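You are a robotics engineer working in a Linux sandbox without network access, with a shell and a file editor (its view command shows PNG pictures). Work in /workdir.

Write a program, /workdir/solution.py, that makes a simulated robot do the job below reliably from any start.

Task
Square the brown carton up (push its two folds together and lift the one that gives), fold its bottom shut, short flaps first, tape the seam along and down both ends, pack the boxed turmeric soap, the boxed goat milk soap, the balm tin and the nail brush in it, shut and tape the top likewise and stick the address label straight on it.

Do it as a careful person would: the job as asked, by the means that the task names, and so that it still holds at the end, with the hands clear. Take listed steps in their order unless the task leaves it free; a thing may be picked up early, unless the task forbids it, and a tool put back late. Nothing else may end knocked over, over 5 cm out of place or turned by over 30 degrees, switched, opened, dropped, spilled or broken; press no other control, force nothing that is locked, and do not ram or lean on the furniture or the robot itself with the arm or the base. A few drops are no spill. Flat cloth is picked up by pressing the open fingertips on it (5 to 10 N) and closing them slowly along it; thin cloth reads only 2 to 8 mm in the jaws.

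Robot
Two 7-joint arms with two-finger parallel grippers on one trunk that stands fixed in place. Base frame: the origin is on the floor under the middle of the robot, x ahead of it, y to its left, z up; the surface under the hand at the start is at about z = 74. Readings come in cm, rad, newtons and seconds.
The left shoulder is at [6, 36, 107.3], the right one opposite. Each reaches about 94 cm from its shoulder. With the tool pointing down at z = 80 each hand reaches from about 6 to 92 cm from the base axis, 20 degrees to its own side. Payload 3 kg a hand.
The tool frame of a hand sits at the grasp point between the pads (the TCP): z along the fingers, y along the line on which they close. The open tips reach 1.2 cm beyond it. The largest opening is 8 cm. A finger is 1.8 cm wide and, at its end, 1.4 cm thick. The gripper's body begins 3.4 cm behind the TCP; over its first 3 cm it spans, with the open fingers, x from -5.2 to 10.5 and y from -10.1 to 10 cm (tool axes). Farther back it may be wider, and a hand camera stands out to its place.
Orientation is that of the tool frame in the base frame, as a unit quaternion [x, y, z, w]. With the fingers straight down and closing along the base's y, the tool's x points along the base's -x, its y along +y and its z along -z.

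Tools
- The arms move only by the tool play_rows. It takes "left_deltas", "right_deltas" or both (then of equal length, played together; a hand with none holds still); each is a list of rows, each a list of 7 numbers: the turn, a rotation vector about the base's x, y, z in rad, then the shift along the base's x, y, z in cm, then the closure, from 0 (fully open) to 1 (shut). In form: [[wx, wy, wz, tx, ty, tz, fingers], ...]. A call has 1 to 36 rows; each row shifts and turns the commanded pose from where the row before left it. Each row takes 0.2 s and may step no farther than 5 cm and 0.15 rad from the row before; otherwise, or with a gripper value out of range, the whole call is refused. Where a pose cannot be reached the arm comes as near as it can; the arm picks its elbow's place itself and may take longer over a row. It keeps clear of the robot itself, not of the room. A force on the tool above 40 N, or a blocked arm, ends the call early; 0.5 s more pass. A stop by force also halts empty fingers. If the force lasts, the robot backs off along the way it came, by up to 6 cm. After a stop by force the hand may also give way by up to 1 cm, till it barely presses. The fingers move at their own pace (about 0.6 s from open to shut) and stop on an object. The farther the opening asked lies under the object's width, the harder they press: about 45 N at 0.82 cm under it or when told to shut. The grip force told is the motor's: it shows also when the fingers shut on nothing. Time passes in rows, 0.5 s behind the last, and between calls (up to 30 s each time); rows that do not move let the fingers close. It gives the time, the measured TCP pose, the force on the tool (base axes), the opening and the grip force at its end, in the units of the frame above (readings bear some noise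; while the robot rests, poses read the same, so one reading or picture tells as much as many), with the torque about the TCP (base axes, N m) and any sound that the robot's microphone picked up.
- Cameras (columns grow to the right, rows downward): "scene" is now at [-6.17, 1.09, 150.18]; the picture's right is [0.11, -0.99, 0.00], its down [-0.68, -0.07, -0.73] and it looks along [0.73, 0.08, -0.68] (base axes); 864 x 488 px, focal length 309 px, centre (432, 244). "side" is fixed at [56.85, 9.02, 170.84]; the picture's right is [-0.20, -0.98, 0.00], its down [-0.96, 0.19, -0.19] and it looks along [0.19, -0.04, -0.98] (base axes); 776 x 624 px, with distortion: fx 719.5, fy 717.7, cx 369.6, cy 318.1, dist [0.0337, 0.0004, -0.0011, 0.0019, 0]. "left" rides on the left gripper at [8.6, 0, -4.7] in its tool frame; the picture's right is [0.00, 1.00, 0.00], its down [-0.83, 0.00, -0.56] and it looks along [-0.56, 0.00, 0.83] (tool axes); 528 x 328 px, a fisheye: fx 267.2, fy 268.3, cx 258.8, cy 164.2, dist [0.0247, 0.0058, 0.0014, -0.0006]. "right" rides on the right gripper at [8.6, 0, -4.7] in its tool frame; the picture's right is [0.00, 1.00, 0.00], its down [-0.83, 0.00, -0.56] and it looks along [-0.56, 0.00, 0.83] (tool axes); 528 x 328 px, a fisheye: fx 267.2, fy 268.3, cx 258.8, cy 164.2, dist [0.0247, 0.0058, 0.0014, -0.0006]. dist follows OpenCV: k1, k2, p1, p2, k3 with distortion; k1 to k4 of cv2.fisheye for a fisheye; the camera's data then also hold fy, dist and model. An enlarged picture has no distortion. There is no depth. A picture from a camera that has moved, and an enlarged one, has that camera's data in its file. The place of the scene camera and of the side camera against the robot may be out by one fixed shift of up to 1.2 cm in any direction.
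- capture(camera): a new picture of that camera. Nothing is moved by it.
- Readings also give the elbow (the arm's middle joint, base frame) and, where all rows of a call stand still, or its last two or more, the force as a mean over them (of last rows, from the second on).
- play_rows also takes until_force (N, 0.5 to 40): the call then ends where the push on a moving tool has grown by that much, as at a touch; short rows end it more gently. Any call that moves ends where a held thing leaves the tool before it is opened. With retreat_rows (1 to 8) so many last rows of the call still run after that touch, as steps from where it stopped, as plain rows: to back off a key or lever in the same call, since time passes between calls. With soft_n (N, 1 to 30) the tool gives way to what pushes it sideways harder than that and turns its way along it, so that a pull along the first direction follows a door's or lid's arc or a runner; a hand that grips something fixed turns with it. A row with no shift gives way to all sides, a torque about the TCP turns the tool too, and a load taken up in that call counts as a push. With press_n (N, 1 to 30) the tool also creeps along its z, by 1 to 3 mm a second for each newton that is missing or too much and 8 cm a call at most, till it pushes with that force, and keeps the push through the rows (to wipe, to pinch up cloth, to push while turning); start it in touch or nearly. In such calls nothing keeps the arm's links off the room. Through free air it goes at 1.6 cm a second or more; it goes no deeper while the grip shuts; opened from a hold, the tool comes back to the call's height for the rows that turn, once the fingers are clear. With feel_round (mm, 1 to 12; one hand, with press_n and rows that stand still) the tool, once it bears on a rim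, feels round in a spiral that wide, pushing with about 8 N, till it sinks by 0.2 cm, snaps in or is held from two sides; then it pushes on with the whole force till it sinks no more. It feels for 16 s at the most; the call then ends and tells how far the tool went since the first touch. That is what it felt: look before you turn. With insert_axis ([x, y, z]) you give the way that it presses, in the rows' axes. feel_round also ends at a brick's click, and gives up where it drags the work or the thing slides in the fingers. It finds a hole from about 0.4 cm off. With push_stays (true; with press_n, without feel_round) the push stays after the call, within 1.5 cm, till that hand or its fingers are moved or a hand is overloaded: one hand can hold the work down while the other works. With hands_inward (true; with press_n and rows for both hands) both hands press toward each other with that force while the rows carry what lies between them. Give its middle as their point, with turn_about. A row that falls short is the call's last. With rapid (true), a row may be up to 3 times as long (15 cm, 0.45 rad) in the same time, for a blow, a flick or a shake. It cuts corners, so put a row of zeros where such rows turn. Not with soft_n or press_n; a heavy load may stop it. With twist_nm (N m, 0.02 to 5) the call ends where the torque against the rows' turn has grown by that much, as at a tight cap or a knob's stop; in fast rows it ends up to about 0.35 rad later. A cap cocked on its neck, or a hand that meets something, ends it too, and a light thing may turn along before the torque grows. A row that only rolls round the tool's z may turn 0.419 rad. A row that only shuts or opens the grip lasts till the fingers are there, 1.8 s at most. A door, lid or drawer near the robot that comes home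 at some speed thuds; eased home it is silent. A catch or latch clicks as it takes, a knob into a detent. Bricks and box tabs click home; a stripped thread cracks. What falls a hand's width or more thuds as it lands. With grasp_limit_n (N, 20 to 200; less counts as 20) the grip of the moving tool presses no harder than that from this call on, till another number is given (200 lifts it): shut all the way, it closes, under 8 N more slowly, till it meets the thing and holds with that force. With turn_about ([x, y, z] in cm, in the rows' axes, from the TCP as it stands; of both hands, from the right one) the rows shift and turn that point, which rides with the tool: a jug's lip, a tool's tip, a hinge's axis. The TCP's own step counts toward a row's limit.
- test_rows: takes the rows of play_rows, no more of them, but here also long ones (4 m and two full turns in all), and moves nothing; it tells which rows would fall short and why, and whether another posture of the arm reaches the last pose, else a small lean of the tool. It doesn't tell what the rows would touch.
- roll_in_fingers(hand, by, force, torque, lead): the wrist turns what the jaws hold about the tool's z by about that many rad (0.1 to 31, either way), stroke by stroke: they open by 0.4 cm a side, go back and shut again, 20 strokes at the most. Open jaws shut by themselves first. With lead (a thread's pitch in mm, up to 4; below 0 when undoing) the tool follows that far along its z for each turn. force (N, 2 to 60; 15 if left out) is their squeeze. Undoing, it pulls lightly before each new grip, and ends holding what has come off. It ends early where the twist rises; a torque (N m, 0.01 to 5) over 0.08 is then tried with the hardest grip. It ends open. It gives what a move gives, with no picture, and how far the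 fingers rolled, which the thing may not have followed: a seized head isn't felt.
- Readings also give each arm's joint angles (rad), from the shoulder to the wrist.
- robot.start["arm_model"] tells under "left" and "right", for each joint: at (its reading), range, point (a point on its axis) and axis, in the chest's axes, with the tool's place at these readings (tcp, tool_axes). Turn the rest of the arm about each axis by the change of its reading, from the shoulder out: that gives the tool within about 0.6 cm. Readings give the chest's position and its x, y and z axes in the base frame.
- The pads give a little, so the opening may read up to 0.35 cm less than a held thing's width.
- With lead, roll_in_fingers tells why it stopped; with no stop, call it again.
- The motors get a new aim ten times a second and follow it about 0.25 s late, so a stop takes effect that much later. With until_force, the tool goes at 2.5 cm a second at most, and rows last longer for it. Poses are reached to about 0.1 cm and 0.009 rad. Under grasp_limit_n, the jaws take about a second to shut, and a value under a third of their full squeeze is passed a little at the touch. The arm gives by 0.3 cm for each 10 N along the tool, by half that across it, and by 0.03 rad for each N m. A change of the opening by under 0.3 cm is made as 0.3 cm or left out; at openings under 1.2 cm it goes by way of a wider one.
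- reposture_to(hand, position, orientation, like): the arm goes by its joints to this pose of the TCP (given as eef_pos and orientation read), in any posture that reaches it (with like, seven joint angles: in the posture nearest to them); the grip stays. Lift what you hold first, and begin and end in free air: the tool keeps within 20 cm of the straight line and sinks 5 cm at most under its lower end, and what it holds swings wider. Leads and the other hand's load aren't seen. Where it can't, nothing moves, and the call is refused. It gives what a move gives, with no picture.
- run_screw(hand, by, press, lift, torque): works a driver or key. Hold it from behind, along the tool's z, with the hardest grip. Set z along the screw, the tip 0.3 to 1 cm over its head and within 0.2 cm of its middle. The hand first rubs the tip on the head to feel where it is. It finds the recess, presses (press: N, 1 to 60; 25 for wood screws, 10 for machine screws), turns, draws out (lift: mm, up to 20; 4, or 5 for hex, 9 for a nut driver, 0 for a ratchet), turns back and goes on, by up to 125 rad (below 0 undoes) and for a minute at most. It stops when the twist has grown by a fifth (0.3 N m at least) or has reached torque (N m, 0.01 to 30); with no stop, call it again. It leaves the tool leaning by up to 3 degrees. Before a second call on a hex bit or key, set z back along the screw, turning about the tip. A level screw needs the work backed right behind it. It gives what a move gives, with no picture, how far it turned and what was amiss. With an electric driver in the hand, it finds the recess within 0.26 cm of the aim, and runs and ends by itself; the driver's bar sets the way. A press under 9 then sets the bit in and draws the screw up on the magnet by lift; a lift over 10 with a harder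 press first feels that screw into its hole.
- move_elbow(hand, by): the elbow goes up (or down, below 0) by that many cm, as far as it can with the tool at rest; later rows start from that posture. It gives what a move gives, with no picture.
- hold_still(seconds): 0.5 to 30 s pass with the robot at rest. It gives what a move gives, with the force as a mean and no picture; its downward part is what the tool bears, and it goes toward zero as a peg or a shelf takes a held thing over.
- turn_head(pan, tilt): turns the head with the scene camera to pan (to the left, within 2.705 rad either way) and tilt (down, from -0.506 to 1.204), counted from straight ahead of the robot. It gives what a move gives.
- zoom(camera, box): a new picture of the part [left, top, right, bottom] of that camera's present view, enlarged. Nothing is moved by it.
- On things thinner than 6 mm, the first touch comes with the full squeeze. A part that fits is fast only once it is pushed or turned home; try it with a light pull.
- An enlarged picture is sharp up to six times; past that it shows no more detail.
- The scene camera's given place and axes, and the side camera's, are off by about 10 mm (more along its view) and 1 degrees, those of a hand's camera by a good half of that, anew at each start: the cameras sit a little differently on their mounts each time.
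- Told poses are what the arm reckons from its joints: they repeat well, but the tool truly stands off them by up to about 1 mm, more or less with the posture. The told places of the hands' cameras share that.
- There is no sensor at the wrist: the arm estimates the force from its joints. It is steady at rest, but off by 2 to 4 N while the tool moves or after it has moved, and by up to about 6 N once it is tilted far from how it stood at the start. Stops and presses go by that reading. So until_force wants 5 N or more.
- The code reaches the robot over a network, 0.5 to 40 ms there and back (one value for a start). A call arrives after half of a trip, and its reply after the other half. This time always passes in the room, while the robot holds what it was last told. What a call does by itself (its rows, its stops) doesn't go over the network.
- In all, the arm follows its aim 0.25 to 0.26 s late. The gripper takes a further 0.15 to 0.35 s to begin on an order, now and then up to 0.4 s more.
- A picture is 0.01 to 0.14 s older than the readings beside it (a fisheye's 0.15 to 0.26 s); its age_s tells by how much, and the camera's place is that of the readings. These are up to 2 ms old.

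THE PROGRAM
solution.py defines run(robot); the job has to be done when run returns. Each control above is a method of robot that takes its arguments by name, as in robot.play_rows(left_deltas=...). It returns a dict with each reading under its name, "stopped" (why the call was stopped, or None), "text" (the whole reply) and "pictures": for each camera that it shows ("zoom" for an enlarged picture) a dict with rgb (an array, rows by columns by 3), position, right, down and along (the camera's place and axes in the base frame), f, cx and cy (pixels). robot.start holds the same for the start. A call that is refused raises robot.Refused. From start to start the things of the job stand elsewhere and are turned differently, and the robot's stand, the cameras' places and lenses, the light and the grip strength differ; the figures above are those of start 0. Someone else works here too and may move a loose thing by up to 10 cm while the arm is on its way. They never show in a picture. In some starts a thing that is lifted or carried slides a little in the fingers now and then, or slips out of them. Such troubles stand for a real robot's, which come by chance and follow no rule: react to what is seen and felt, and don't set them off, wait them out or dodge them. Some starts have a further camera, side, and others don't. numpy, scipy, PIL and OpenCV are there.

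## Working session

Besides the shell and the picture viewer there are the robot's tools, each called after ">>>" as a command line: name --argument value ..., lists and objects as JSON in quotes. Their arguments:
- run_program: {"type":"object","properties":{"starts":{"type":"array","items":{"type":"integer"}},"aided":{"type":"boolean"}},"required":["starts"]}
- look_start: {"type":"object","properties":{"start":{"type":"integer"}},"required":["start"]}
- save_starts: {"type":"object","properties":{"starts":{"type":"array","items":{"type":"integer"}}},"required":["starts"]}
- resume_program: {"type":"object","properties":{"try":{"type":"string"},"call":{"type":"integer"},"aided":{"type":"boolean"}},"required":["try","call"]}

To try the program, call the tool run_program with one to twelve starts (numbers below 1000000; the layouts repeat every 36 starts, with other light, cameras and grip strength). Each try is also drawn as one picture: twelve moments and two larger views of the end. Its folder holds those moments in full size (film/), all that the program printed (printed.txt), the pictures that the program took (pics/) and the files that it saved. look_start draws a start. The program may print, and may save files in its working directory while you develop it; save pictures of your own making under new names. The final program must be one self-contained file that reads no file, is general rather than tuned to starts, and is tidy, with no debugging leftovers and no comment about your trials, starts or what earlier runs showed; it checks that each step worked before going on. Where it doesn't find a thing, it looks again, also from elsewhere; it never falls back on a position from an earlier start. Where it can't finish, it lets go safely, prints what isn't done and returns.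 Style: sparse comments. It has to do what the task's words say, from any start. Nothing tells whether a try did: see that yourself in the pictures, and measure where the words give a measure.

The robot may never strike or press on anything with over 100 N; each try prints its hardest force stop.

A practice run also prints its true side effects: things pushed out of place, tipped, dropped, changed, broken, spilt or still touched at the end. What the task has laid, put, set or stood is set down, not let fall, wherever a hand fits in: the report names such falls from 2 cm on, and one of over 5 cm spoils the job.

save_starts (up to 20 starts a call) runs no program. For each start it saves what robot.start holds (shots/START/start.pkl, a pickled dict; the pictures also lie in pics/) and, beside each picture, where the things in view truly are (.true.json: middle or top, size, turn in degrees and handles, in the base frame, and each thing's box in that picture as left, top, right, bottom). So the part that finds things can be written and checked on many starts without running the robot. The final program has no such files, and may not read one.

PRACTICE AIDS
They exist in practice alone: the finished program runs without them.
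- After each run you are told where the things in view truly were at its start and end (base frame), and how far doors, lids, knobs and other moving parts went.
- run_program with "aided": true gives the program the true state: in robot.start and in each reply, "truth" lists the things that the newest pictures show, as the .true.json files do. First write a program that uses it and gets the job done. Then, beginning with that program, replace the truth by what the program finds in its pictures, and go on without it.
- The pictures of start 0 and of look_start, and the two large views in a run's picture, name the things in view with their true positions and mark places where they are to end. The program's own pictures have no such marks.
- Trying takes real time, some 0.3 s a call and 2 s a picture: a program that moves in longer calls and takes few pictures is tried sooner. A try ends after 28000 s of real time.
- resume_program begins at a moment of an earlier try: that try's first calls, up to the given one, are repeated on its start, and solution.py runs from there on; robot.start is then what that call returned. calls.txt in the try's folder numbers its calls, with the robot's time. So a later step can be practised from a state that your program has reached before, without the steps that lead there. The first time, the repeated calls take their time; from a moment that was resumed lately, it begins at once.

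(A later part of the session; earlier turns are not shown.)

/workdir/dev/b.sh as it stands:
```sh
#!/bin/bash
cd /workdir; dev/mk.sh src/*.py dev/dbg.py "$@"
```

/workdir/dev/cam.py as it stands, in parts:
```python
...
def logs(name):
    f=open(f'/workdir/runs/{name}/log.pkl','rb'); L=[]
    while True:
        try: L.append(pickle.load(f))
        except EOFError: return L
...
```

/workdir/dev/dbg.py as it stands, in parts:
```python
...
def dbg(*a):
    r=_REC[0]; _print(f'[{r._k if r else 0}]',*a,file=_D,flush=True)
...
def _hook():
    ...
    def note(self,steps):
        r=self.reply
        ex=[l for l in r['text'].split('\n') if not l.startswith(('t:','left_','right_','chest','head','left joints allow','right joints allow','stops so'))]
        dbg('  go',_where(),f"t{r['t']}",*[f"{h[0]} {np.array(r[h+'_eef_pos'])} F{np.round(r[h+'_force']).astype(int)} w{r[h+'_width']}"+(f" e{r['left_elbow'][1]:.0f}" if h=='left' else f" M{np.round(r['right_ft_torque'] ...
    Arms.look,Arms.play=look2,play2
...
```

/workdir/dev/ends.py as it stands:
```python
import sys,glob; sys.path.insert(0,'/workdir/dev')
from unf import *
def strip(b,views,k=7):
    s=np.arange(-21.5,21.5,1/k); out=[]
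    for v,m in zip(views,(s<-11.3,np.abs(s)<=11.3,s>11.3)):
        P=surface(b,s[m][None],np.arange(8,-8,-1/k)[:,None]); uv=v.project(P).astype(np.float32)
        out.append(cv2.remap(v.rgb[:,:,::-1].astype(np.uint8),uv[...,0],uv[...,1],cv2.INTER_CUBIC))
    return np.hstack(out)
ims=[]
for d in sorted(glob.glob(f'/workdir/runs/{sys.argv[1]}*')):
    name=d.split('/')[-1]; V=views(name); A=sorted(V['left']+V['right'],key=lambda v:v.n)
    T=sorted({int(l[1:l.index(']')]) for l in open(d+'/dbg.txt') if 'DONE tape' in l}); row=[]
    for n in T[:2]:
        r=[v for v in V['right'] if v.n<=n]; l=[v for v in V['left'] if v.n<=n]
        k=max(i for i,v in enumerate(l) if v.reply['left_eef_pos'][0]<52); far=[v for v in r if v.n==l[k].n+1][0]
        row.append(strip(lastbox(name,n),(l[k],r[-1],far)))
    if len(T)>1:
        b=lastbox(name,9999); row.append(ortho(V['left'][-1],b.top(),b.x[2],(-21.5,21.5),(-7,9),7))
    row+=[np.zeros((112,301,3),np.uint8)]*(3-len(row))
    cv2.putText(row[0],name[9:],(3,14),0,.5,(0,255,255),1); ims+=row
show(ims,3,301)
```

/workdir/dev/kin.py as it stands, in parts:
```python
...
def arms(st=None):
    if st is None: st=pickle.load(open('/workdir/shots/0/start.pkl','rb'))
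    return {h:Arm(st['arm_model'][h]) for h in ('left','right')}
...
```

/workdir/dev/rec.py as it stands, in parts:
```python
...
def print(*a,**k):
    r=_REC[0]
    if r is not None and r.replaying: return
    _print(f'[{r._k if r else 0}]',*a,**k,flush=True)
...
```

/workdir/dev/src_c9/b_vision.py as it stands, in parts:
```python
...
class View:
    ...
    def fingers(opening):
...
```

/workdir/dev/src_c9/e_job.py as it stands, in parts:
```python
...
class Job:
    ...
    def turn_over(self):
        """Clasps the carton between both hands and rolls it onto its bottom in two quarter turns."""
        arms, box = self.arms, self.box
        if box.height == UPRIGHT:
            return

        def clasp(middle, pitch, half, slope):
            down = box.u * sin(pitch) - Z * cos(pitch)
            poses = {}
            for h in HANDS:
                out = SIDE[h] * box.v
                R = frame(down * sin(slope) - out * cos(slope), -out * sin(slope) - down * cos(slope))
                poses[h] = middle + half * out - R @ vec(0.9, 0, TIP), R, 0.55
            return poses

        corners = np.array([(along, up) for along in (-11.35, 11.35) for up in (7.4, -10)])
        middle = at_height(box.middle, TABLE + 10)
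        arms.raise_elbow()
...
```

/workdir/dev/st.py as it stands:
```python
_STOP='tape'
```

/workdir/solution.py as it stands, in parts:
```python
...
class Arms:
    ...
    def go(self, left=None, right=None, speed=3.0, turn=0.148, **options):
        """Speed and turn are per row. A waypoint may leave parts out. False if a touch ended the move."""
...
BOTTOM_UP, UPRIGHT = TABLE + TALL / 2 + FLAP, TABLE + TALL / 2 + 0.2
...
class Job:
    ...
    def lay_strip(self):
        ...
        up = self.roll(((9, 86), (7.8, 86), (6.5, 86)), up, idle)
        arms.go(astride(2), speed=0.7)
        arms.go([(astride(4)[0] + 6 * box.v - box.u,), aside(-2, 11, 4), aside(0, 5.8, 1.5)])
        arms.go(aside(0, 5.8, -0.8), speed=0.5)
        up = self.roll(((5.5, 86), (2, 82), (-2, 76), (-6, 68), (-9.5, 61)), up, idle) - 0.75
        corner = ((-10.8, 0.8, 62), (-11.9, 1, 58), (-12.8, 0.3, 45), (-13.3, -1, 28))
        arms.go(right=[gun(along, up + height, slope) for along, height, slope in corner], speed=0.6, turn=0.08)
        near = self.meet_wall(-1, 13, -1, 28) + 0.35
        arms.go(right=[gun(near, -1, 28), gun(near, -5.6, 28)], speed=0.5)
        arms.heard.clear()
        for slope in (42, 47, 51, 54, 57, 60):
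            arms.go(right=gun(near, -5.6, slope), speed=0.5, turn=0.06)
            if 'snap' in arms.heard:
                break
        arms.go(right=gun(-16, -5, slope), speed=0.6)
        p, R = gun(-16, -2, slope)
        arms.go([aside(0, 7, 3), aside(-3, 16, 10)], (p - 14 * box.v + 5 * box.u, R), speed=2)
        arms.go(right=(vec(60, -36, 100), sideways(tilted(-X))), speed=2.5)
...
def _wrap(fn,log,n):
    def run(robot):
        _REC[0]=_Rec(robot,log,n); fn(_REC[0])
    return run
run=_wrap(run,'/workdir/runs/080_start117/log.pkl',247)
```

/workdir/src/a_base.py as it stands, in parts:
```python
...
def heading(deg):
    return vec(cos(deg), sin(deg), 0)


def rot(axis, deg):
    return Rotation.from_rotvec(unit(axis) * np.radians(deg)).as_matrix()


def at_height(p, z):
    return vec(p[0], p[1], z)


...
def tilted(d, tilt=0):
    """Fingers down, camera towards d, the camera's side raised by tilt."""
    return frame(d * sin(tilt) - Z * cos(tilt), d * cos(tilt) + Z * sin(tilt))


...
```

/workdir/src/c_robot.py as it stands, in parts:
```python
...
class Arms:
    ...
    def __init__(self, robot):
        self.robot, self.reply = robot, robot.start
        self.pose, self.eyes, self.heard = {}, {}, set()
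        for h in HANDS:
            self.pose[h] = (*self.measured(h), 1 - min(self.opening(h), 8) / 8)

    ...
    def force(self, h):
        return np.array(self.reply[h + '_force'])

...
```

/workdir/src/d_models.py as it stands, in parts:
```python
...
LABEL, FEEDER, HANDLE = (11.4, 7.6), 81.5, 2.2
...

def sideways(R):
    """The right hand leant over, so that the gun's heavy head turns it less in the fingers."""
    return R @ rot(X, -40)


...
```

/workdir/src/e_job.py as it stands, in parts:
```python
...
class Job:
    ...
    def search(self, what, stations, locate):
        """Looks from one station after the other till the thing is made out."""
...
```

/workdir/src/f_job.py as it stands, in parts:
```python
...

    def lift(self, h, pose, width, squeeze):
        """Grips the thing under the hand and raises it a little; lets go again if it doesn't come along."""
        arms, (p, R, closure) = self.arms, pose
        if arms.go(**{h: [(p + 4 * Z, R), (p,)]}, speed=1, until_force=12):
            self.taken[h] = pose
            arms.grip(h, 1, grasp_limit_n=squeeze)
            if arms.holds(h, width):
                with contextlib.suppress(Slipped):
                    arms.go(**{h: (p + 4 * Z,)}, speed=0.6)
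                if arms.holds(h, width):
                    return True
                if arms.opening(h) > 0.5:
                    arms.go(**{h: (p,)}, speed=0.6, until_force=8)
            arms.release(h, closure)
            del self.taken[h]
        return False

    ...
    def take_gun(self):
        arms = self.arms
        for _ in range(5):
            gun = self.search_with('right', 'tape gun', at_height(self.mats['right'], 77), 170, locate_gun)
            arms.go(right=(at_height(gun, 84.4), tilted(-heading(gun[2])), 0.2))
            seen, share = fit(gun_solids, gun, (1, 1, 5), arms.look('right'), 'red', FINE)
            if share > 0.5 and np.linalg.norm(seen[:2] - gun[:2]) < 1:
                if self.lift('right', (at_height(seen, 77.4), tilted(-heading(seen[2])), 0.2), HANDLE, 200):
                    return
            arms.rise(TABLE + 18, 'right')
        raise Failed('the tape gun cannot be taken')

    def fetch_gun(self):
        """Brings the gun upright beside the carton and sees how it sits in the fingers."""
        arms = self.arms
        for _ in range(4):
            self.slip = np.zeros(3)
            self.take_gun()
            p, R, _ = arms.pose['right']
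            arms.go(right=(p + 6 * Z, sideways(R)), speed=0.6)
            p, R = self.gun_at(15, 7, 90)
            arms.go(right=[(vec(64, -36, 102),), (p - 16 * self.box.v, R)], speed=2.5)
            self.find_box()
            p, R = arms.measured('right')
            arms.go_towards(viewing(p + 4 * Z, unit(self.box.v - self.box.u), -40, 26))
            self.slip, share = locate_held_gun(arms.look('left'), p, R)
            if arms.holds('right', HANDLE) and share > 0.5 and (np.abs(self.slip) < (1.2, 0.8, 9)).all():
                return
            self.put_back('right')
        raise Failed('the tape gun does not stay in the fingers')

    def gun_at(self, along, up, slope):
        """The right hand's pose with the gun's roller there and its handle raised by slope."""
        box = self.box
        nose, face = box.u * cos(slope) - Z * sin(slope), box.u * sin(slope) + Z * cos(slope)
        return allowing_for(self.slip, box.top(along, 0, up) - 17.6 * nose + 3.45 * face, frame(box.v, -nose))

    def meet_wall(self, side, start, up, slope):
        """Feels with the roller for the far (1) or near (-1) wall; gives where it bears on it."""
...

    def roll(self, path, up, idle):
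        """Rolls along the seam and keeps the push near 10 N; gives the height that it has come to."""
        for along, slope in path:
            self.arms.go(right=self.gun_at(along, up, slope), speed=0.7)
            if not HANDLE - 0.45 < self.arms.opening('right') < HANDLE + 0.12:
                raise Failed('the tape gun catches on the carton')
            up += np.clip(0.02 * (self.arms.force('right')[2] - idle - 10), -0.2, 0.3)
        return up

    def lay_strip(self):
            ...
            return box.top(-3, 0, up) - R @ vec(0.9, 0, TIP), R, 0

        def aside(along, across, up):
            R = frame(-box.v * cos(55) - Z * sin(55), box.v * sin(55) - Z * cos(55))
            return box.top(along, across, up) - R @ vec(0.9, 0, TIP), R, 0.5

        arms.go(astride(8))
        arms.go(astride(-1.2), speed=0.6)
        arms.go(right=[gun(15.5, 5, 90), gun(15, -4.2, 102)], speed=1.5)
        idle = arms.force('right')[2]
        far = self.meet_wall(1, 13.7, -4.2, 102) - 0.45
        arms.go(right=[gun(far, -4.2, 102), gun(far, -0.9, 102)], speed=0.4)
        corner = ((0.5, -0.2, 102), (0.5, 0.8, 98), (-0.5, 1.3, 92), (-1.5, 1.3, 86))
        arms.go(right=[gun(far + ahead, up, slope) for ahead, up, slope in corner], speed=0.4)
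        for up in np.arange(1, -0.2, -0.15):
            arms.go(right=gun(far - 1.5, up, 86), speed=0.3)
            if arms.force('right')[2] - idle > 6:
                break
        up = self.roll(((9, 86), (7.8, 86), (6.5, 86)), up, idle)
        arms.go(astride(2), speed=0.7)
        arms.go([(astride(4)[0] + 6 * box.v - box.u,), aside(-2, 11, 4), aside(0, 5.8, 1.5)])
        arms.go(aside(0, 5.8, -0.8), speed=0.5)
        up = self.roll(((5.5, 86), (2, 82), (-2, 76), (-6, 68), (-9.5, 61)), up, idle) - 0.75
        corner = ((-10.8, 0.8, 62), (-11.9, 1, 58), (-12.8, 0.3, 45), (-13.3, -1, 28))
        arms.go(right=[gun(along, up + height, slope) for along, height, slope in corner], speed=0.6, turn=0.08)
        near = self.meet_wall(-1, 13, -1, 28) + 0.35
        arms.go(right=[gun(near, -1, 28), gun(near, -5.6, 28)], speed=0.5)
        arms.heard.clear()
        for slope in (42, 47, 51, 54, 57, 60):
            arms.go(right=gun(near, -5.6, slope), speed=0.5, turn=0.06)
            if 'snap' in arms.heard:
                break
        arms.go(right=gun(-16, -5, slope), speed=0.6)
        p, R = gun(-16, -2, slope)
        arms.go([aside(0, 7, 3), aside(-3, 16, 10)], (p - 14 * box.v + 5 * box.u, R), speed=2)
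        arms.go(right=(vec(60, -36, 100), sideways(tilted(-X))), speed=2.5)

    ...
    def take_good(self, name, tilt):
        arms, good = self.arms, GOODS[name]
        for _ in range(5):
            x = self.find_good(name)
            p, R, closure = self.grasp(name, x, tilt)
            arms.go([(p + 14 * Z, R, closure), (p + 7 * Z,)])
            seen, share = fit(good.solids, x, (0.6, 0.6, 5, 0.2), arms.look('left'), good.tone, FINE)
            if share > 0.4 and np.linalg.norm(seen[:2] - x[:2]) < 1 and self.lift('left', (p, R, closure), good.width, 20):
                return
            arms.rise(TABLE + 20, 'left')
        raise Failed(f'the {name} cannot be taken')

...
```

View /workdir/runs/081_start117/far.png

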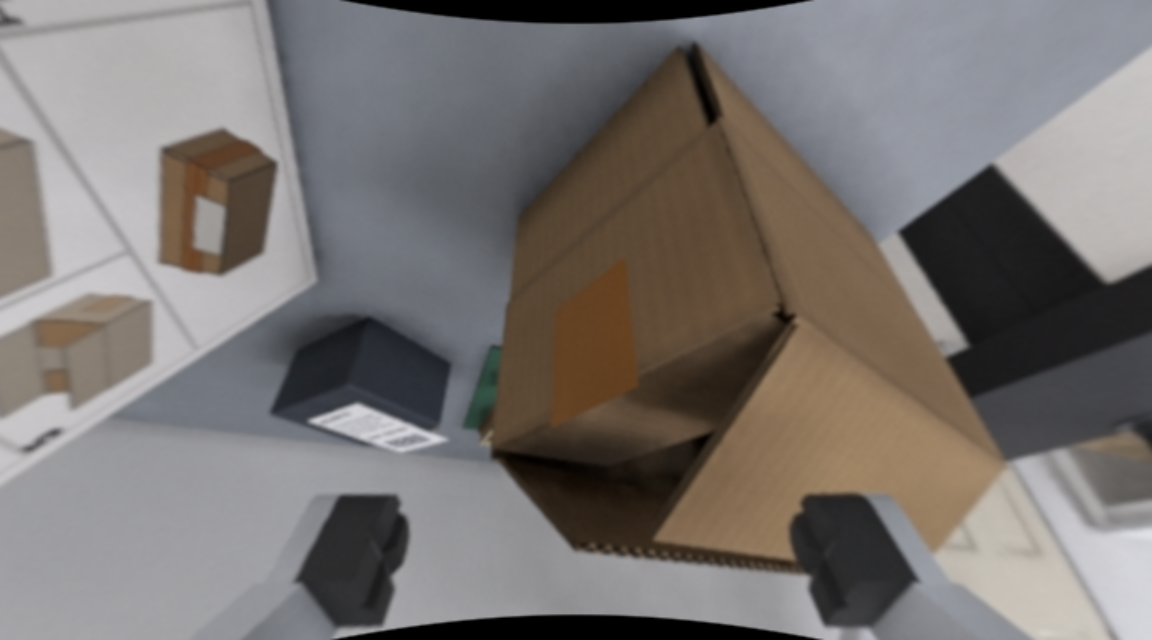

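```bash
cd /workdir; grep TAPED runs/078_start117/dbg.txt; cat > dev/sag2.py <<'E'
import sys,glob,re; sys.path.insert(0,'/workdir/dev')
import cam,numpy as np
from scipy.spatial.transform import Rotation as Ro
def st(r):
    t={t['name']:t for t in r.get('truth',[])}.get('red tape gun')
    if not t: return '   -   '
    R=Ro.from_quat(r['right_orientation']).as_matrix(); h=R.T@(np.array(t['handles'][0])-r['right_eef_pos']); c=R.T@(np.array(t['centre'])-r['right_eef_pos'])
    d=h-c
    return f"x{h[0]:.1f} z{(h[2]*-c[0]+c[2]*h[0])/d[0]:+.1f} s{np.degrees(np.arctan2(-d[2],d[0])):.0f}"
for name in sys.argv[1:]:
    L=cam.logs(name); print(name)
    for i in range(3,len(L)-4):
        n,kw,r=L[i]
        if n=='play_rows' and kw.get('grasp_limit_n')==200 and 'right_deltas' in kw:
            print(i,f"t{r['t']:.0f} g{r['right_gripper_force']}",' | '.join(st(L[k][2]) for k in range(i,i+5)))
E
python3 dev/sag2.py 078_start117 077_start117 077_start69 077_start112 077_start73
python3 - <<'E'
import re,glob
for d in sorted(glob.glob('/workdir/runs/077*')):
    L=[l for l in open(d+'/dbg.txt')]; o=[]
    for i,l in enumerate(L):
        if 'meet_wall' in l and 'meet_wall' not in L[i-1] and float(re.search(r'r \[\s*([\d.]+)',l)[1])<60:
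            s=''
            for m in L[i-1:i+16]:
                s+=('m' if 'meet_wall' in m else '.')+'R'*m.count(' rip')+'S'*m.count('snap')
                if 'snap' in m: break
            o.append(s)
    print(d[-8:],o)
E
```

```text
[229] TAPED 0.0 True
[229] TAPED -11.3 True
[229] TAPED 11.3 False
[442] TAPED 0.0 True
[442] TAPED -11.3 True
[442] TAPED 11.3 False
[532] TAPED 0.0 True
[532] TAPED -11.3 True
[532] TAPED 11.3 False
[619] TAPED 0.0 True
[619] TAPED -11.3 True
[619] TAPED 11.3 False
078_start117
156 t239 g23.3 x6.1 z+0.0 s-0 | x6.2 z-0.0 s1 | x6.1 z+0.0 s1 | x6.2 z+0.1 s1 | x6.2 z+0.0 s1
245 t378 g23.0 x5.8 z+0.0 s-0 | x5.9 z+0.0 s1 | x5.6 z+0.1 s19 | x5.6 z+0.1 s19 | x5.7 z+0.1 s19
268 t418 g23.1 x5.8 z+0.1 s0 | x5.8 z+0.1 s2 | x5.6 z+0.1 s16 | x5.6 z+0.1 s16 | x5.6 z+0.2 s16
291 t461 g23.3 x5.9 z+0.1 s0 | x6.0 z+0.1 s0 | x5.8 z+0.3 s15 | x5.8 z+0.3 s15 | x5.8 z+0.3 s15
314 t503 g22.9 x5.8 z+0.2 s0 | x5.8 z+0.2 s0 | x5.6 z+0.4 s15 | x5.7 z+0.4 s15 | x5.7 z+0.4 s15
347 t559 g22.7 x6.0 z-0.1 s-0 | x6.0 z-0.1 s0 | x5.7 z+0.0 s16 | x5.7 z+0.0 s17 | x5.8 z+0.1 s17
370 t601 g22.9 x5.8 z+0.0 s0 | x5.8 z-0.0 s0 | x5.9 z-0.0 s1 | x5.9 z+0.0 s1 | x5.9 z+0.0 s1
458 t743 g22.7 x5.9 z+0.0 s0 | x5.9 z+0.0 s1 | x5.9 z+0.0 s1 | x5.9 z+0.0 s1 | x5.9 z+0.0 s1
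548 t885 g23.1 x5.9 z-0.1 s-0 | x5.9 z-0.0 s0 | x5.9 z-0.0 s1 | x6.0 z-0.0 s1 | x5.9 z-0.0 s1
077_start117
156 t237 g23.1 x5.4 z+0.1 s-0 | x5.4 z+0.1 s2 | x5.2 z+0.1 s19 | x5.2 z+0.2 s19 | x5.2 z+0.2 s19
178 t277 g22.8 x5.6 z+0.1 s-0 | x5.6 z-0.0 s0 | x5.3 z+0.2 s19 | x5.3 z+0.2 s19 | x5.3 z+0.2 s19
200 t320 g22.6 x5.6 z+0.1 s0 | x5.6 z+0.1 s3 | x5.3 z+0.2 s20 | x5.3 z+0.2 s19 | x5.3 z+0.2 s19
222 t364 g22.7 x5.4 z+0.1 s-0 | x5.4 z+0.0 s1 | x5.2 z+0.2 s19 | x5.2 z+0.3 s19 | x5.2 z+0.2 s19
253 t420 g23.0 x5.1 z-0.1 s0 | x5.1 z-0.0 s6 | x4.9 z+0.1 s18 | x4.9 z+0.1 s18 | x4.9 z+0.1 s18
275 t459 g23.2 x5.2 z-0.0 s0 | x5.1 z-0.0 s1 | x4.8 z+0.1 s19 | x4.8 z+0.1 s18 | x4.9 z+0.1 s19
297 t500 g23.2 x5.0 z-0.0 s0 | x5.0 z+0.0 s6 | x4.8 z+0.1 s19 | x4.8 z+0.1 s19 | x4.8 z+0.1 s19
319 t542 g22.7 x4.9 z+0.0 s0 | x4.9 z+0.0 s9 | x4.8 z+0.1 s19 | x4.8 z+0.1 s18 | x4.8 z+0.1 s19
351 t597 g23.3 x5.2 z-0.0 s-0 | x5.1 z-0.0 s12 | x5.0 z+0.1 s19 | x4.9 z+0.0 s19 | x4.9 z+0.0 s19
373 t637 g23.0 x5.2 z-0.0 s0 | x5.2 z-0.1 s1 | x4.8 z+0.1 s18 | x4.9 z+0.0 s18 | x4.9 z+0.0 s18
395 t678 g22.9 x5.1 z+0.0 s-0 | x5.1 z+0.0 s12 | x5.0 z+0.1 s19 | x5.0 z+0.1 s19 | x5.0 z+0.1 s19
417 t719 g21.8 x5.1 z+0.1 s0 | x5.0 z+0.1 s11 | x4.9 z+0.2 s19 | x4.9 z+0.2 s19 | x4.9 z+0.2 s19
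449 t776 g23.6 x5.3 z-0.0 s-0 | x5.2 z+0.0 s0 | x5.0 z+0.1 s19 | x5.0 z+0.1 s19 | x5.0 z+0.1 s19
472 t817 g22.9 x5.3 z+0.0 s-0 | x5.3 z+0.0 s5 | x5.1 z+0.1 s19 | x5.1 z+0.1 s18 | x5.1 z+0.1 s19
496 t859 g22.9 x5.2 z+0.0 s0 | x5.3 z+0.0 s2 | x5.1 z+0.2 s19 | x5.1 z+0.1 s19 | x5.1 z+0.2 s18
520 t903 g23.6 x5.3 z+0.1 s-0 | x5.8 z+2.6 s5 | x5.7 z+2.8 s17 | x5.8 z+2.7 s17 | x5.8 z+2.7 s17
550 t956 g22.7 x5.2 z-0.0 s0 | x5.2 z+0.0 s3 | x5.0 z+0.1 s18 | x5.0 z+0.1 s19 | x5.0 z+0.1 s19
572 t994 g23.0 x5.5 z-0.0 s-0 | x5.5 z+0.0 s0 | x5.2 z+0.2 s19 | x5.2 z+0.2 s19 | x5.2 z+0.2 s19
594 t1035 g23.0 x5.5 z+0.0 s0 | x5.5 z+0.1 s0 | x5.2 z+0.2 s19 | x5.3 z+0.2 s19 | x5.3 z+0.2 s19
616 t1077 g22.4 x5.3 z-0.1 s0 | x5.3 z-0.0 s6 | x5.1 z+0.1 s19 | x5.1 z+0.1 s19 | x5.1 z+0.1 s19
077_start69
153 t232 g22.1 x5.3 z+0.1 s-0 | x5.3 z+0.1 s6 | x5.0 z+0.2 s19 | x5.0 z+0.2 s19 | x5.0 z+0.2 s19
175 t272 g21.9 x5.2 z-0.0 s-0 | x5.2 z-0.0 s0 | x4.8 z+0.1 s19 | x4.9 z+0.0 s18 | x4.8 z+0.0 s18
197 t314 g21.6 x5.5 z-0.2 s-0 | x5.5 z-0.2 s0 | x5.1 z-0.1 s18 | x5.1 z-0.1 s18 | x5.0 z-0.1 s18
219 t356 g22.4 x5.6 z-0.3 s-0 | x5.7 z-0.3 s1 | x5.6 z-0.3 s3 | x5.6 z-0.3 s3 | x5.6 z-0.3 s3
534 t865 g22.2 x5.1 z+0.3 s0 | x5.1 z+0.3 s2 | x4.7 z+0.3 s20 | x4.8 z+0.3 s20 | x4.7 z+0.3 s20
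556 t906 g22.1 x5.3 z-0.1 s-0 | x5.3 z-0.0 s8 | x5.2 z-0.1 s9 | x5.2 z-0.0 s9 | x5.2 z-0.0 s9
578 t948 g22.4 x5.2 z-0.0 s-1 | x5.2 z+0.0 s7 | x4.9 z+0.1 s19 | x4.9 z+0.0 s18 | x4.9 z+0.0 s18
600 t989 g22.2 x5.2 z+0.0 s-1 | x5.2 z-0.0 s6 | x4.9 z+0.1 s18 | x4.9 z+0.1 s19 | x4.9 z+0.1 s19
632 t1044 g22.1 x5.3 z+0.1 s-0 | x5.3 z+0.1 s2 | x5.0 z+0.2 s20 | x5.0 z+0.2 s19 | x5.0 z+0.2 s19
654 t1084 g22.0 x5.3 z+0.1 s0 | x5.3 z+0.0 s2 | x5.0 z+0.2 s19 | x5.0 z+0.1 s19 | x5.0 z+0.1 s19
677 t1127 g22.1 x5.1 z+0.1 s0 | x5.0 z+0.1 s10 | x4.9 z+0.2 s19 | x4.9 z+0.2 s19 | x4.9 z+0.2 s19
700 t1169 g22.0 x5.1 z+0.1 s0 | x5.0 z+0.1 s12 | x5.0 z+0.1 s13 | x5.0 z+0.1 s13 | x5.0 z+0.1 s13
731 t1221 g21.6 x5.2 z+0.2 s-0 | x5.2 z+0.1 s1 | x4.9 z+0.3 s20 | x4.9 z+0.2 s19 | x4.9 z+0.2 s19
753 t1261 g21.7 x5.1 z+0.1 s-0 | x5.1 z+0.1 s1 | x4.8 z+0.2 s19 | x4.8 z+0.2 s19 | x4.8 z+0.2 s19
776 t1303 g22.2 x5.1 z+0.2 s-0 | x5.2 z+0.2 s5 | x4.8 z+0.3 s19 | x4.9 z+0.3 s20 | x4.8 z+0.3 s20
799 t1345 g22.0 x5.2 z-0.0 s-0 | x5.2 z+0.0 s10 | x5.1 z-0.0 s11 | x5.1 z-0.0 s11 | x5.2 z-0.0 s11
831 t1399 g22.3 x5.2 z-0.0 s0 | x5.3 z-0.0 s3 | x4.9 z+0.1 s18 | x4.8 z+0.0 s19 | x4.8 z+0.0 s19
853 t1439 g21.8 x5.2 z+0.0 s0 | x5.2 z+0.1 s7 | x4.9 z+0.2 s19 | x4.9 z+0.1 s19 | x4.9 z+0.1 s19
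876 t1481 g21.8 x5.3 z+0.0 s-0 | x5.2 z+0.1 s8 | x5.0 z+0.1 s19 | x5.0 z+0.1 s19 | x4.9 z+0.1 s18
899 t1523 g21.5 x5.4 z-0.1 s-1 | x5.4 z-0.1 s-1 | x5.4 z-0.1 s0 | x5.4 z-0.1 s0 | x5.4 z-0.2 s-0
077_start112
153 t231 g25.3 x5.2 z-0.0 s-0 | x5.3 z-0.0 s1 | x5.3 z-0.0 s0 | x5.3 z-0.0 s1 | x5.3 z-0.0 s1
460 t735 g25.1 x5.1 z+0.2 s-0 | x5.0 z+0.2 s-0 | x5.1 z+0.2 s0 | x5.1 z+0.2 s1 | x5.1 z+0.2 s0
077_start73
153 t233 g28.2 x5.4 z+0.1 s-0 | x5.4 z+0.0 s-0 | x5.3 z+0.0 s-0 | x5.4 z+0.0 s-0 | x5.4 z+0.0 s-0
452 t724 g27.9 x5.2 z+0.3 s-0 | x5.1 z+0.2 s0 | x5.0 z+0.2 s0 | x5.1 z+0.2 s-0 | x5.1 z+0.2 s-0
start112 ['.mmmRm.R..S', '.RmmmmR.RR.RS']
start117 []
start120 ['.Rmmm.RR..S', '.RmmmR.RRS']
_start63 ['.RmmmmR.R..S', '.RmmmmR.RRS']
_start64 ['.mmmmm.RR..S', '.Rmmmm.RRRS']
_start65 ['.mmmmmR.R..S', '.RmmmmR.RRS']
_start67 ['.mmmmmR.R..S', '.mmmmmRm.RRS']
_start68 ['.mmmmmR.R..S', '.RmmmmR.RRS']
_start69 ['.RmmRmmRmmmmm.R......', '.RmmmRmmRm.RRS']
_start70 ['.RmmmR.R...S', '.RmmmmR.RRS']
_start71 ['.RmmmmmR.R..S', '.RmmmmRm.RRS', '.RmmmmRm.RRS']
_start73 ['.RmmmmR.R..S', '.mmmmmR.RRS']
```

```bash
cd /workdir; python3 dev/ends.py 077; python3 dev/t3.py 077_start63 186 200 18.3 | sed -e 's/box \[[^]]*\]//' | cut -c1-160; python3 dev/t3.py 077_start63 480 494 18.3 | sed -e 's/box \[[^]]*\]//' | cut -c1-160
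```

```text
186 along 5.53 across -0.00 up 0.90 slope 86.0 M -0.13 Fu 0.5 Fz 3.8  w 2.2 gun h[ 5.43 -0.06  0.1 ] c[-3.92  1.71  0.11]
187 along 2.24 across 0.02 up 0.88 slope 81.6 M -0.35 Fu 1.1 Fz 4.9  w 2.2 gun h[ 5.47 -0.03  0.14] c[-3.89  1.76  0.14] heard: rip
188 along -1.65 across 0.06 up 0.86 slope 75.3 M -0.50 Fu 1.0 Fz 5.3  w 2.2 gun h[ 5.44 -0.    0.11] c[-3.92  1.77  0.08] heard: rip
189 along -5.71 across 0.04 up 0.89 slope 67.4 M -0.44 Fu -0.5 Fz 2.5  w 2.2 gun h[5.4  0.01 0.08] c[-3.99  1.75  0.09] heard: rip, rip
190 along -9.04 across -0.02 up 0.87 slope 60.0 M -0.92 Fu -1.6 Fz 3.7  w 2.18 gun h[ 5.38 -0.    0.04] c[-3.94  1.74  0.07] heard: rip
191 along -13.11 across 0.00 up -1.11 slope 27.9 M -0.13 Fu -1.4 Fz -5.9  w 2.2 gun h[5.45 0.04 0.11] c[-3.96  1.75  0.07] heard: rip
192 along -12.82 across -0.05 up -1.03 slope 27.9 M -0.04 Fu -2.8 Fz -5.9  w 2.2 gun h[ 5.38 -0.01  0.15] c[-3.89  1.74  0.08]
193 along -12.57 across -0.01 up -1.00 slope 27.9 M -0.08 Fu -3.5 Fz -5.9  w 2.2 gun h[5.44 0.03 0.08] c[-3.94  1.73  0.13]
194 along -12.46 across -0.05 up -1.16 slope 28.4 M 0.16 Fu -5.3 Fz -5.3  w 2.2 gun h[5.44 0.05 0.11] c[-3.89  1.68  0.12]
195 along -12.45 across -0.02 up -1.27 slope 28.7 M 0.47 Fu -7.3 Fz -5.3  w 2.2 gun h[ 5.4  -0.04  0.11] c[-3.94  1.66  0.02] heard: rip
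196 along -12.30 across 0.12 up -5.89 slope 29.0 M 0.42 Fu -8.0 Fz -2.8  w 2.21 gun h[5.46 0.08 0.14] c[-3.93  1.73  0.05] heard: rip
197 along -12.28 across 0.11 up -5.97 slope 42.8 M 0.40 Fu -5.9 Fz -5.6  w 2.21 gun h[5.4  0.05 0.1 ] c[-3.96  1.63  0.11]
198 along -12.30 across 0.13 up -5.93 slope 47.7 M 0.49 Fu -6.6 Fz -5.8  w 2.21 gun h[5.42 0.09 0.13] c[-3.94  1.61  0.1 ] heard: snap
199 along -16.11 across 0.17 up -5.13 slope 46.9 M 0.26 Fu -0.1 Fz -4.5  w 2.21 gun h[5.41 0.09 0.15] c[-3.99  1.64  0.06]
200 along -12.85 across -8.90 up -3.27 slope 46.9 M 0.01 Fu -2.2 Fz -5.3  w 2.21 gun h[5.39 0.02 0.13] c[-4.    1.71  0.07]
480 along 6.50 across -0.02 up 1.32 slope 86.0 M -0.20 Fu -1.0 Fz 5.5  w 2.2 gun h[5.2  0.   0.08] c[-4.14  1.77  0.07]
481 along 5.53 across -0.02 up 1.34 slope 85.9 M -0.13 Fu 0.8 Fz 6.2  w 2.2 gun h[ 5.17 -0.    0.05] c[-4.18  1.73  0.05]
482 along 2.12 across -0.01 up 1.31 slope 81.6 M -0.33 Fu -0.2 Fz 5.3  w 2.2 gun h[5.23 0.05 0.05] c[-4.12  1.73  0.03] heard: rip
483 along -1.78 across -0.04 up 1.29 slope 75.4 M -0.47 Fu 1.3 Fz 6.0  w 2.2 gun h[ 5.21 -0.04  0.07] c[-4.14  1.74  0.08] heard: rip
484 along -5.78 across -0.15 up 1.28 slope 67.4 M -0.76 Fu 0.8 Fz 2.4  w 2.2 gun h[5.19 0.01 0.05] c[-4.2   1.76  0.11] heard: rip, rip
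485 along -9.18 across -0.13 up 1.28 slope 60.2 M -0.90 Fu -0.2 Fz 3.2  w 2.2 gun h[5.18 0.08 0.04] c[-4.18  1.71  0.06] heard: rip
486 along -13.39 across -0.26 up -0.95 slope 28.6 M -0.03 Fu -0.9 Fz -4.5  w 2.2 gun h[5.16 0.   0.06] c[-4.14  1.76  0.05] heard: rip
487 along -12.99 across -0.23 up -0.87 slope 28.3 M 0.05 Fu -2.9 Fz -5.4  w 2.2 gun h[5.19 0.   0.04] c[-4.12  1.72  0.02]
488 along -12.80 across -0.26 up -0.79 slope 28.2 M -0.07 Fu -3.1 Fz -5.8  w 2.2 gun h[ 5.15 -0.02  0.1 ] c[-4.19  1.69 -0.  ]
489 along -12.62 across -0.31 up -0.91 slope 28.5 M 0.10 Fu -4.5 Fz -5.6  w 2.2 gun h[5.16 0.   0.05] c[-4.15  1.75  0.03]
490 along -12.61 across -0.26 up -1.09 slope 29.0 M 0.48 Fu -7.5 Fz -5.7  w 2.2 gun h[ 5.2  -0.01  0.09] c[-4.14  1.73  0.04] heard: rip
491 along -12.39 across -0.06 up -5.65 slope 29.2 M 0.52 Fu -7.5 Fz -3.5  w 2.21 gun h[5.21 0.08 0.11] c[-4.22  1.68  0.05] heard: rip, snap, rip
492 along -12.32 across -0.14 up -5.66 slope 43.0 M 0.55 Fu -6.5 Fz -5.9  w 2.21 gun h[5.18 0.02 0.08] c[-4.2   1.66  0.07] heard: rip
493 along -12.34 across -0.14 up -5.62 slope 48.0 M 0.54 Fu -6.0 Fz -7.4  w 2.21 gun h[5.17 0.12 0.01] c[-4.19  1.69  0.02] heard: snap
494 along -15.99 across -0.10 up -4.81 slope 46.8 M -0.07 Fu -1.1 Fz -6.2  w 2.21 gun h[5.18 0.06 0.08] c[-4.15  1.66  0.03]
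```

View /workdir/dev/s.png

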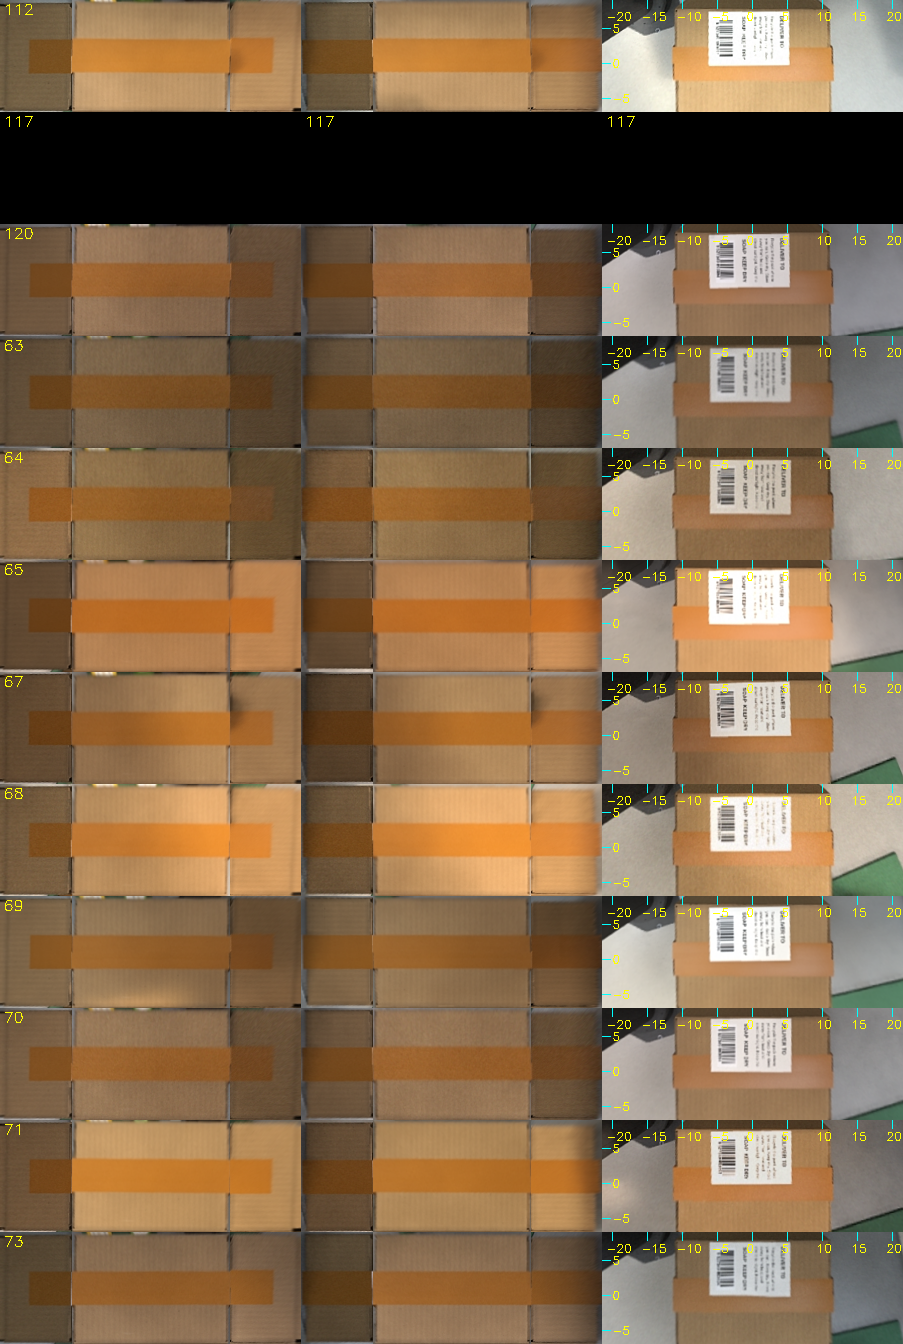

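```bash
cd /workdir; tail -2 runs/077_start63/solution.py; python3 - <<'E'
s=open('/workdir/runs/077_start63/solution.py').read()
old="        arms.go(right=[gun(near, -1, 28), gun(near, -5.6, 28)], speed=0.5)\n"
assert old in s
new='''        if box.height == UPRIGHT:
            for z in np.arange(-1,-6.5,-0.35):
                arms.go(right=gun(near,z,28),speed=0.5)
                print(round(z,2),[l for l in arms.reply['text'].split('\\n') if l.startswith('heard')])
            return 1/0
'''+old
s=s.replace(old,new)
s=s[:s.rindex('run=_wrap')]+"run=_wrap(run,'/workdir/runs/077_start63/log.pkl',490)\n"
open('/workdir/solution.py','w').write(s)
E
```

```text
    return run
run=_wrap(run,None,0)
```

>>> resume_program --try "077_start63" --call 490 --aided true

```text
start 63: the program crashed; ended at 812 s after 16 calls; force stops 0; side effects: order carton front top is still touched; order gun is still touched; picture: runs/082_start63/film.png
truly, at the start (base frame, cm): brown carton middle [69.8, 2.2, 74.2], turned -82.0 degrees; boxed turmeric soap middle [61.4, 24.4, 75.8], turned -93.0 degrees; brown carton inside top [65.7, 1.6, 81.9], turned -82.0 degrees; boxed goat milk soap middle [62.6, 36.3, 75.8], turned -88.0 degrees; balm tin middle [71.3, 22.9, 75.8], turned -96.0 degrees; nail brush middle [72.9, 34.8, 75.9], turned -102.0 degrees; address label middle [85.9, 22.0, 81.5], turned -101.0 degrees; brown carton back bottom flap middle [63.4, -13.9, 75.1], turned to 0.0 degrees (shut 90.0, open 0.0); brown carton back wall middle [72.0, -12.6, 75.1], turned to 178.0 degrees (shut 90.0, open 0.0); brown carton front bottom flap middle [61.3, 1.0, 74.2], turned to 0.0 degrees (shut 90.0, open 0.0); brown carton left bottom flap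 middle [61.2, 4.5, 74.8], turned to 0.0 degrees (shut 90.0, open 0.0); brown carton left wall middle [69.4, 5.7, 74.8], turned to 2.0 degrees (shut 90.0, open 0.0); goods mat middle [67.2, 29.8, 74.2], turned -96.0 degrees; brown carton back top flap middle [80.5, -11.4, 75.1], turned to 0.0 degrees (shut 90.0, open 0.0); brown carton front top flap middle [78.4, 3.4, 74.2], turned to 0.0 degrees (shut 90.0, open 0.0); brown carton left top flap middle [77.5, 6.8, 74.8], turned to 0.0 degrees (shut 90.0, open 0.0)
truly, at the end (base frame, cm): brown carton middle [67.5, 1.8, 79.0], turned -17.0 degrees; boxed turmeric soap middle [64.2, -8.6, 75.7], turned -108.0 degrees; brown carton inside top [65.2, -5.5, 74.8], turned -17.0 degrees; boxed goat milk soap middle [64.1, -8.8, 78.3], turned -107.0 degrees; balm tin middle [66.2, -1.3, 75.7], turned -23.0 degrees; nail brush middle [64.3, -7.5, 81.0], turned 73.0 degrees; address label middle [85.9, 22.0, 81.5], turned -101.0 degrees; brown carton front top flap middle [66.3, -1.8, 83.8], turned to 90.5 degrees (shut 90.0, open 0.0); red tape gun middle [43.9, 1.1, 88.9], turned -17.0 degrees; brown carton left top flap middle [58.2, -3.3, 83.2], turned to 93.9 degrees (shut 90.0, open 0.0); brown carton back top flap middle [64.1, -9.3, 83.8], turned to 90.4 degrees (shut 90.0, open 0.0); brown carton front bottom flap middle [66.3, -1.8, 74.2], turned to 90.1 degrees (shut 90.0, open 0.0); brown carton left wall middle [54.5, -2.2, 79.0], turned to 89.5 degrees (shut 90.0, open 0.0); brown carton left bottom flap middle [58.2, -3.3, 74.6], turned to 90.3 degrees (shut 90.0, open 0.0); brown carton back bottom flap middle [64.1, -9.3, 74.2], turned to 90.1 degrees (shut 90.0, open 0.0); brown carton back wall middle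 [63.0, -12.9, 79.0], turned to 90.5 degrees (shut 90.0, open 0.0)
truly, parts that move: brown carton back bottom flap turns from 90 (shut) to 0 (open) degrees: 0 at the start, -1.9 to 90.5 on the way, 90.1 at the end; brown carton back wall turns from 90 (shut) to 0 (open) degrees: 178 at the start, 45.3 to 178 on the way, 90.5 at the end; brown carton front bottom flap turns from 90 (shut) to 0 (open) degrees: 0 at the start, 0 to 90.5 on the way, 90.1 at the end; brown carton left bottom flap turns from 90 (shut) to 0 (open) degrees: 0 at the start, 0 to 159 on the way, 90.3 at the end; brown carton left wall turns from 90 (shut) to 0 (open) degrees: 2 at the start, 2 to 134.7 on the way, 89.5 at the end; brown carton back top flap turns from 90 (shut) to 0 (open) degrees: 0 at the start, -96.7 to 90.5 on the way, 90.4 at the end; brown carton front top flap turns from 90 (shut) to 0 (open) degrees: 0 at the start, -96.9 to 90.5 on the way, 90.5 at the end; brown carton left top flap turns from 90 (shut) to 0 (open) degrees: 0 at the start, -15.8 to 160 on the way, 93.9 at the end
[491] -1.0 []
[492] -1.35 []
[493] -1.7 ['heard: rip']
[494] -2.05 []
[495] -2.4 []
[496] -2.75 []
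[497] -3.1 []
[498] -3.45 []
[499] -3.8 ['heard: rip']
[500] -4.15 []
[501] -4.5 []
[502] -4.85 ['heard: snap, rip']
[503] -5.2 []
[504] -5.55 []
[505] -5.9 ['heard: rip']
[506] -6.25 []
Traceback (most recent call last):
  File "solution.py", line 1497, in run
    _REC[0]=_Rec(robot,log,n); fn(_REC[0])
                               ~~^^^^^^^^^
  File "solution.py", line 1378, in run
    job.attempt(step)
    ~~~~~~~~~~~^^^^^^
  File "solution.py", line 1445, in at2
    at(self,step); dbg('DONE',step.__name__,self.arms.reply['t'])
    ~~^^^^^^^^^^^
  File "solution.py", line 663, in attempt
    return step()
  File "solution.py", line 1186, in tape
    self.lay_strip()
    ~~~~~~~~~~~~~~^^
  File "solution.py", line 1171, in lay_strip
    return 1/0
           ~^~
ZeroDivisionError: division by zero
```

```bash
cd /workdir; cp -r src dev/src_c10; python3 - <<'E'
import re
def sub(f,a,b):
    s=open(f).read(); assert s.count(a)==1,(f,a,s.count(a)); open(f,'w').write(s.replace(a,b))
sub('src/c_robot.py',"self.pose, self.eyes, self.heard = {}, {}, set()","self.pose, self.eyes, self.heard = {}, {}, collections.Counter()")
f='src/f_job.py'
sub(f,'''    def lift(self, h, pose, width, squeeze):
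        """Grips the thing under the hand and raises it a little; lets go again if it doesn't come along."""''','''    def lift(self, h, pose, width, squeeze, way_up):
        """Grips the thing under the hand and raises it a little; lets go again if it doesn't come along."""''')
sub(f,"arms.go(**{h: (p + 4 * Z,)}, speed=0.6)\n                if arms.holds","arms.go(**{h: way_up}, speed=0.6, turn=0.06)\n                if arms.holds")
sub(f,"arms.go(**{h: (p,)}, speed=0.6, until_force=8)","arms.go(**{h: [*way_up[::-1], (p, R)]}, speed=0.6, until_force=8)")
sub(f,'''                if self.lift('right', (at_height(seen, 77.4), tilted(-heading(seen[2])), 0.2), HANDLE, 200):
                    return
''','''                p, R = at_height(seen, 77.4), tilted(-heading(seen[2]))
                way_up = [(p + up * Z, sideways(R, lean)) for up, lean in ((0.4, 0), (1.8, 20), (2.9, 40), (10, 40))]
                if self.lift('right', (p, R, 0.2), HANDLE, 200, way_up):
                    return
''')
sub(f,'''            p, R, _ = arms.pose['right']
            arms.go(right=(p + 6 * Z, sideways(R)), speed=0.6)
''','')
sub(f,'''            if share > 0.4 and np.linalg.norm(seen[:2] - x[:2]) < 1 and self.lift('left', (p, R, closure), good.width, 20):
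                return
''','''            if share > 0.4 and np.linalg.norm(seen[:2] - x[:2]) < 1:
                if self.lift('left', (p, R, closure), good.width, 20, [(p + 4 * Z,)]):
                    return
''')
sub(f,'''        arms.go(right=[gun(15.5, 5, 90), gun(15, -4.2, 102)], speed=1.5)
        idle = arms.force('right')[2]
        far = self.meet_wall(1, 13.7, -4.2, 102) - 0.45
        arms.go(right=[gun(far, -4.2, 102), gun(far, -0.9, 102)], speed=0.4)
''','''        arms.go(right=[gun(15.5, 5, 90), gun(15, -4.3, 102)], speed=1.5)
        idle = arms.force('right')[2]
        far = self.press_far_wall() - 0.45
''')
sub(f,'''    def roll(self, path, up, idle):''','''    def press_far_wall(self):
        """Presses the tape on from the bottom up, at each height till it is heard to come off the roll."""
        arms = self.arms
        arms.heard.clear()
        far = self.meet_wall(1, 13.7, -4.3, 102)
        for count, up in enumerate((-4.3, -2.8, -1.1), 1):
            for depth in (0.5, 1, 1.5):
                arms.go(right=[self.gun_at(far + ahead, up, 102) for ahead in (0.1, -depth)], speed=0.5)
                if arms.heard['rip'] >= count:
                    break
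        return far

    def roll(self, path, up, idle):''')
sub(f,"gun(near, -5.6, 28)","gun(near, -4.6, 28)")
sub(f,"gun(near, -5.6, slope)","gun(near, -4.6, slope)")
sub(f,"arms.go(right=gun(-16, -5, slope), speed=0.6)","arms.go(right=gun(-16, -4.6, slope), speed=0.6)")
sub('src/d_models.py','''def sideways(R):
    """The right hand leant over, so that the gun's heavy head turns it less in the fingers."""
    return R @ rot(X, -40)''','''def sideways(R, lean=40):
    """The right hand leant over, so that the gun's heavy head turns it less in the fingers."""
    return R @ rot(X, -lean)''')
s=open('dev/dbg.py').read().replace("('lay_','meet','roll','_gun')","('lay_','meet','roll','_gun','far_wall')"); open('dev/dbg.py','w').write(s)
E
cat > dev/e.py <<'E'
_tape=Job.tape
def tape(self):
    for k in range(3):
        _tape(self); print('strip',k,'ok')
Job.tape=tape
E
dev/b.sh dev/e.py dev/st.py dev/stop.py @077_start117 148
```

```text
(no output)
```

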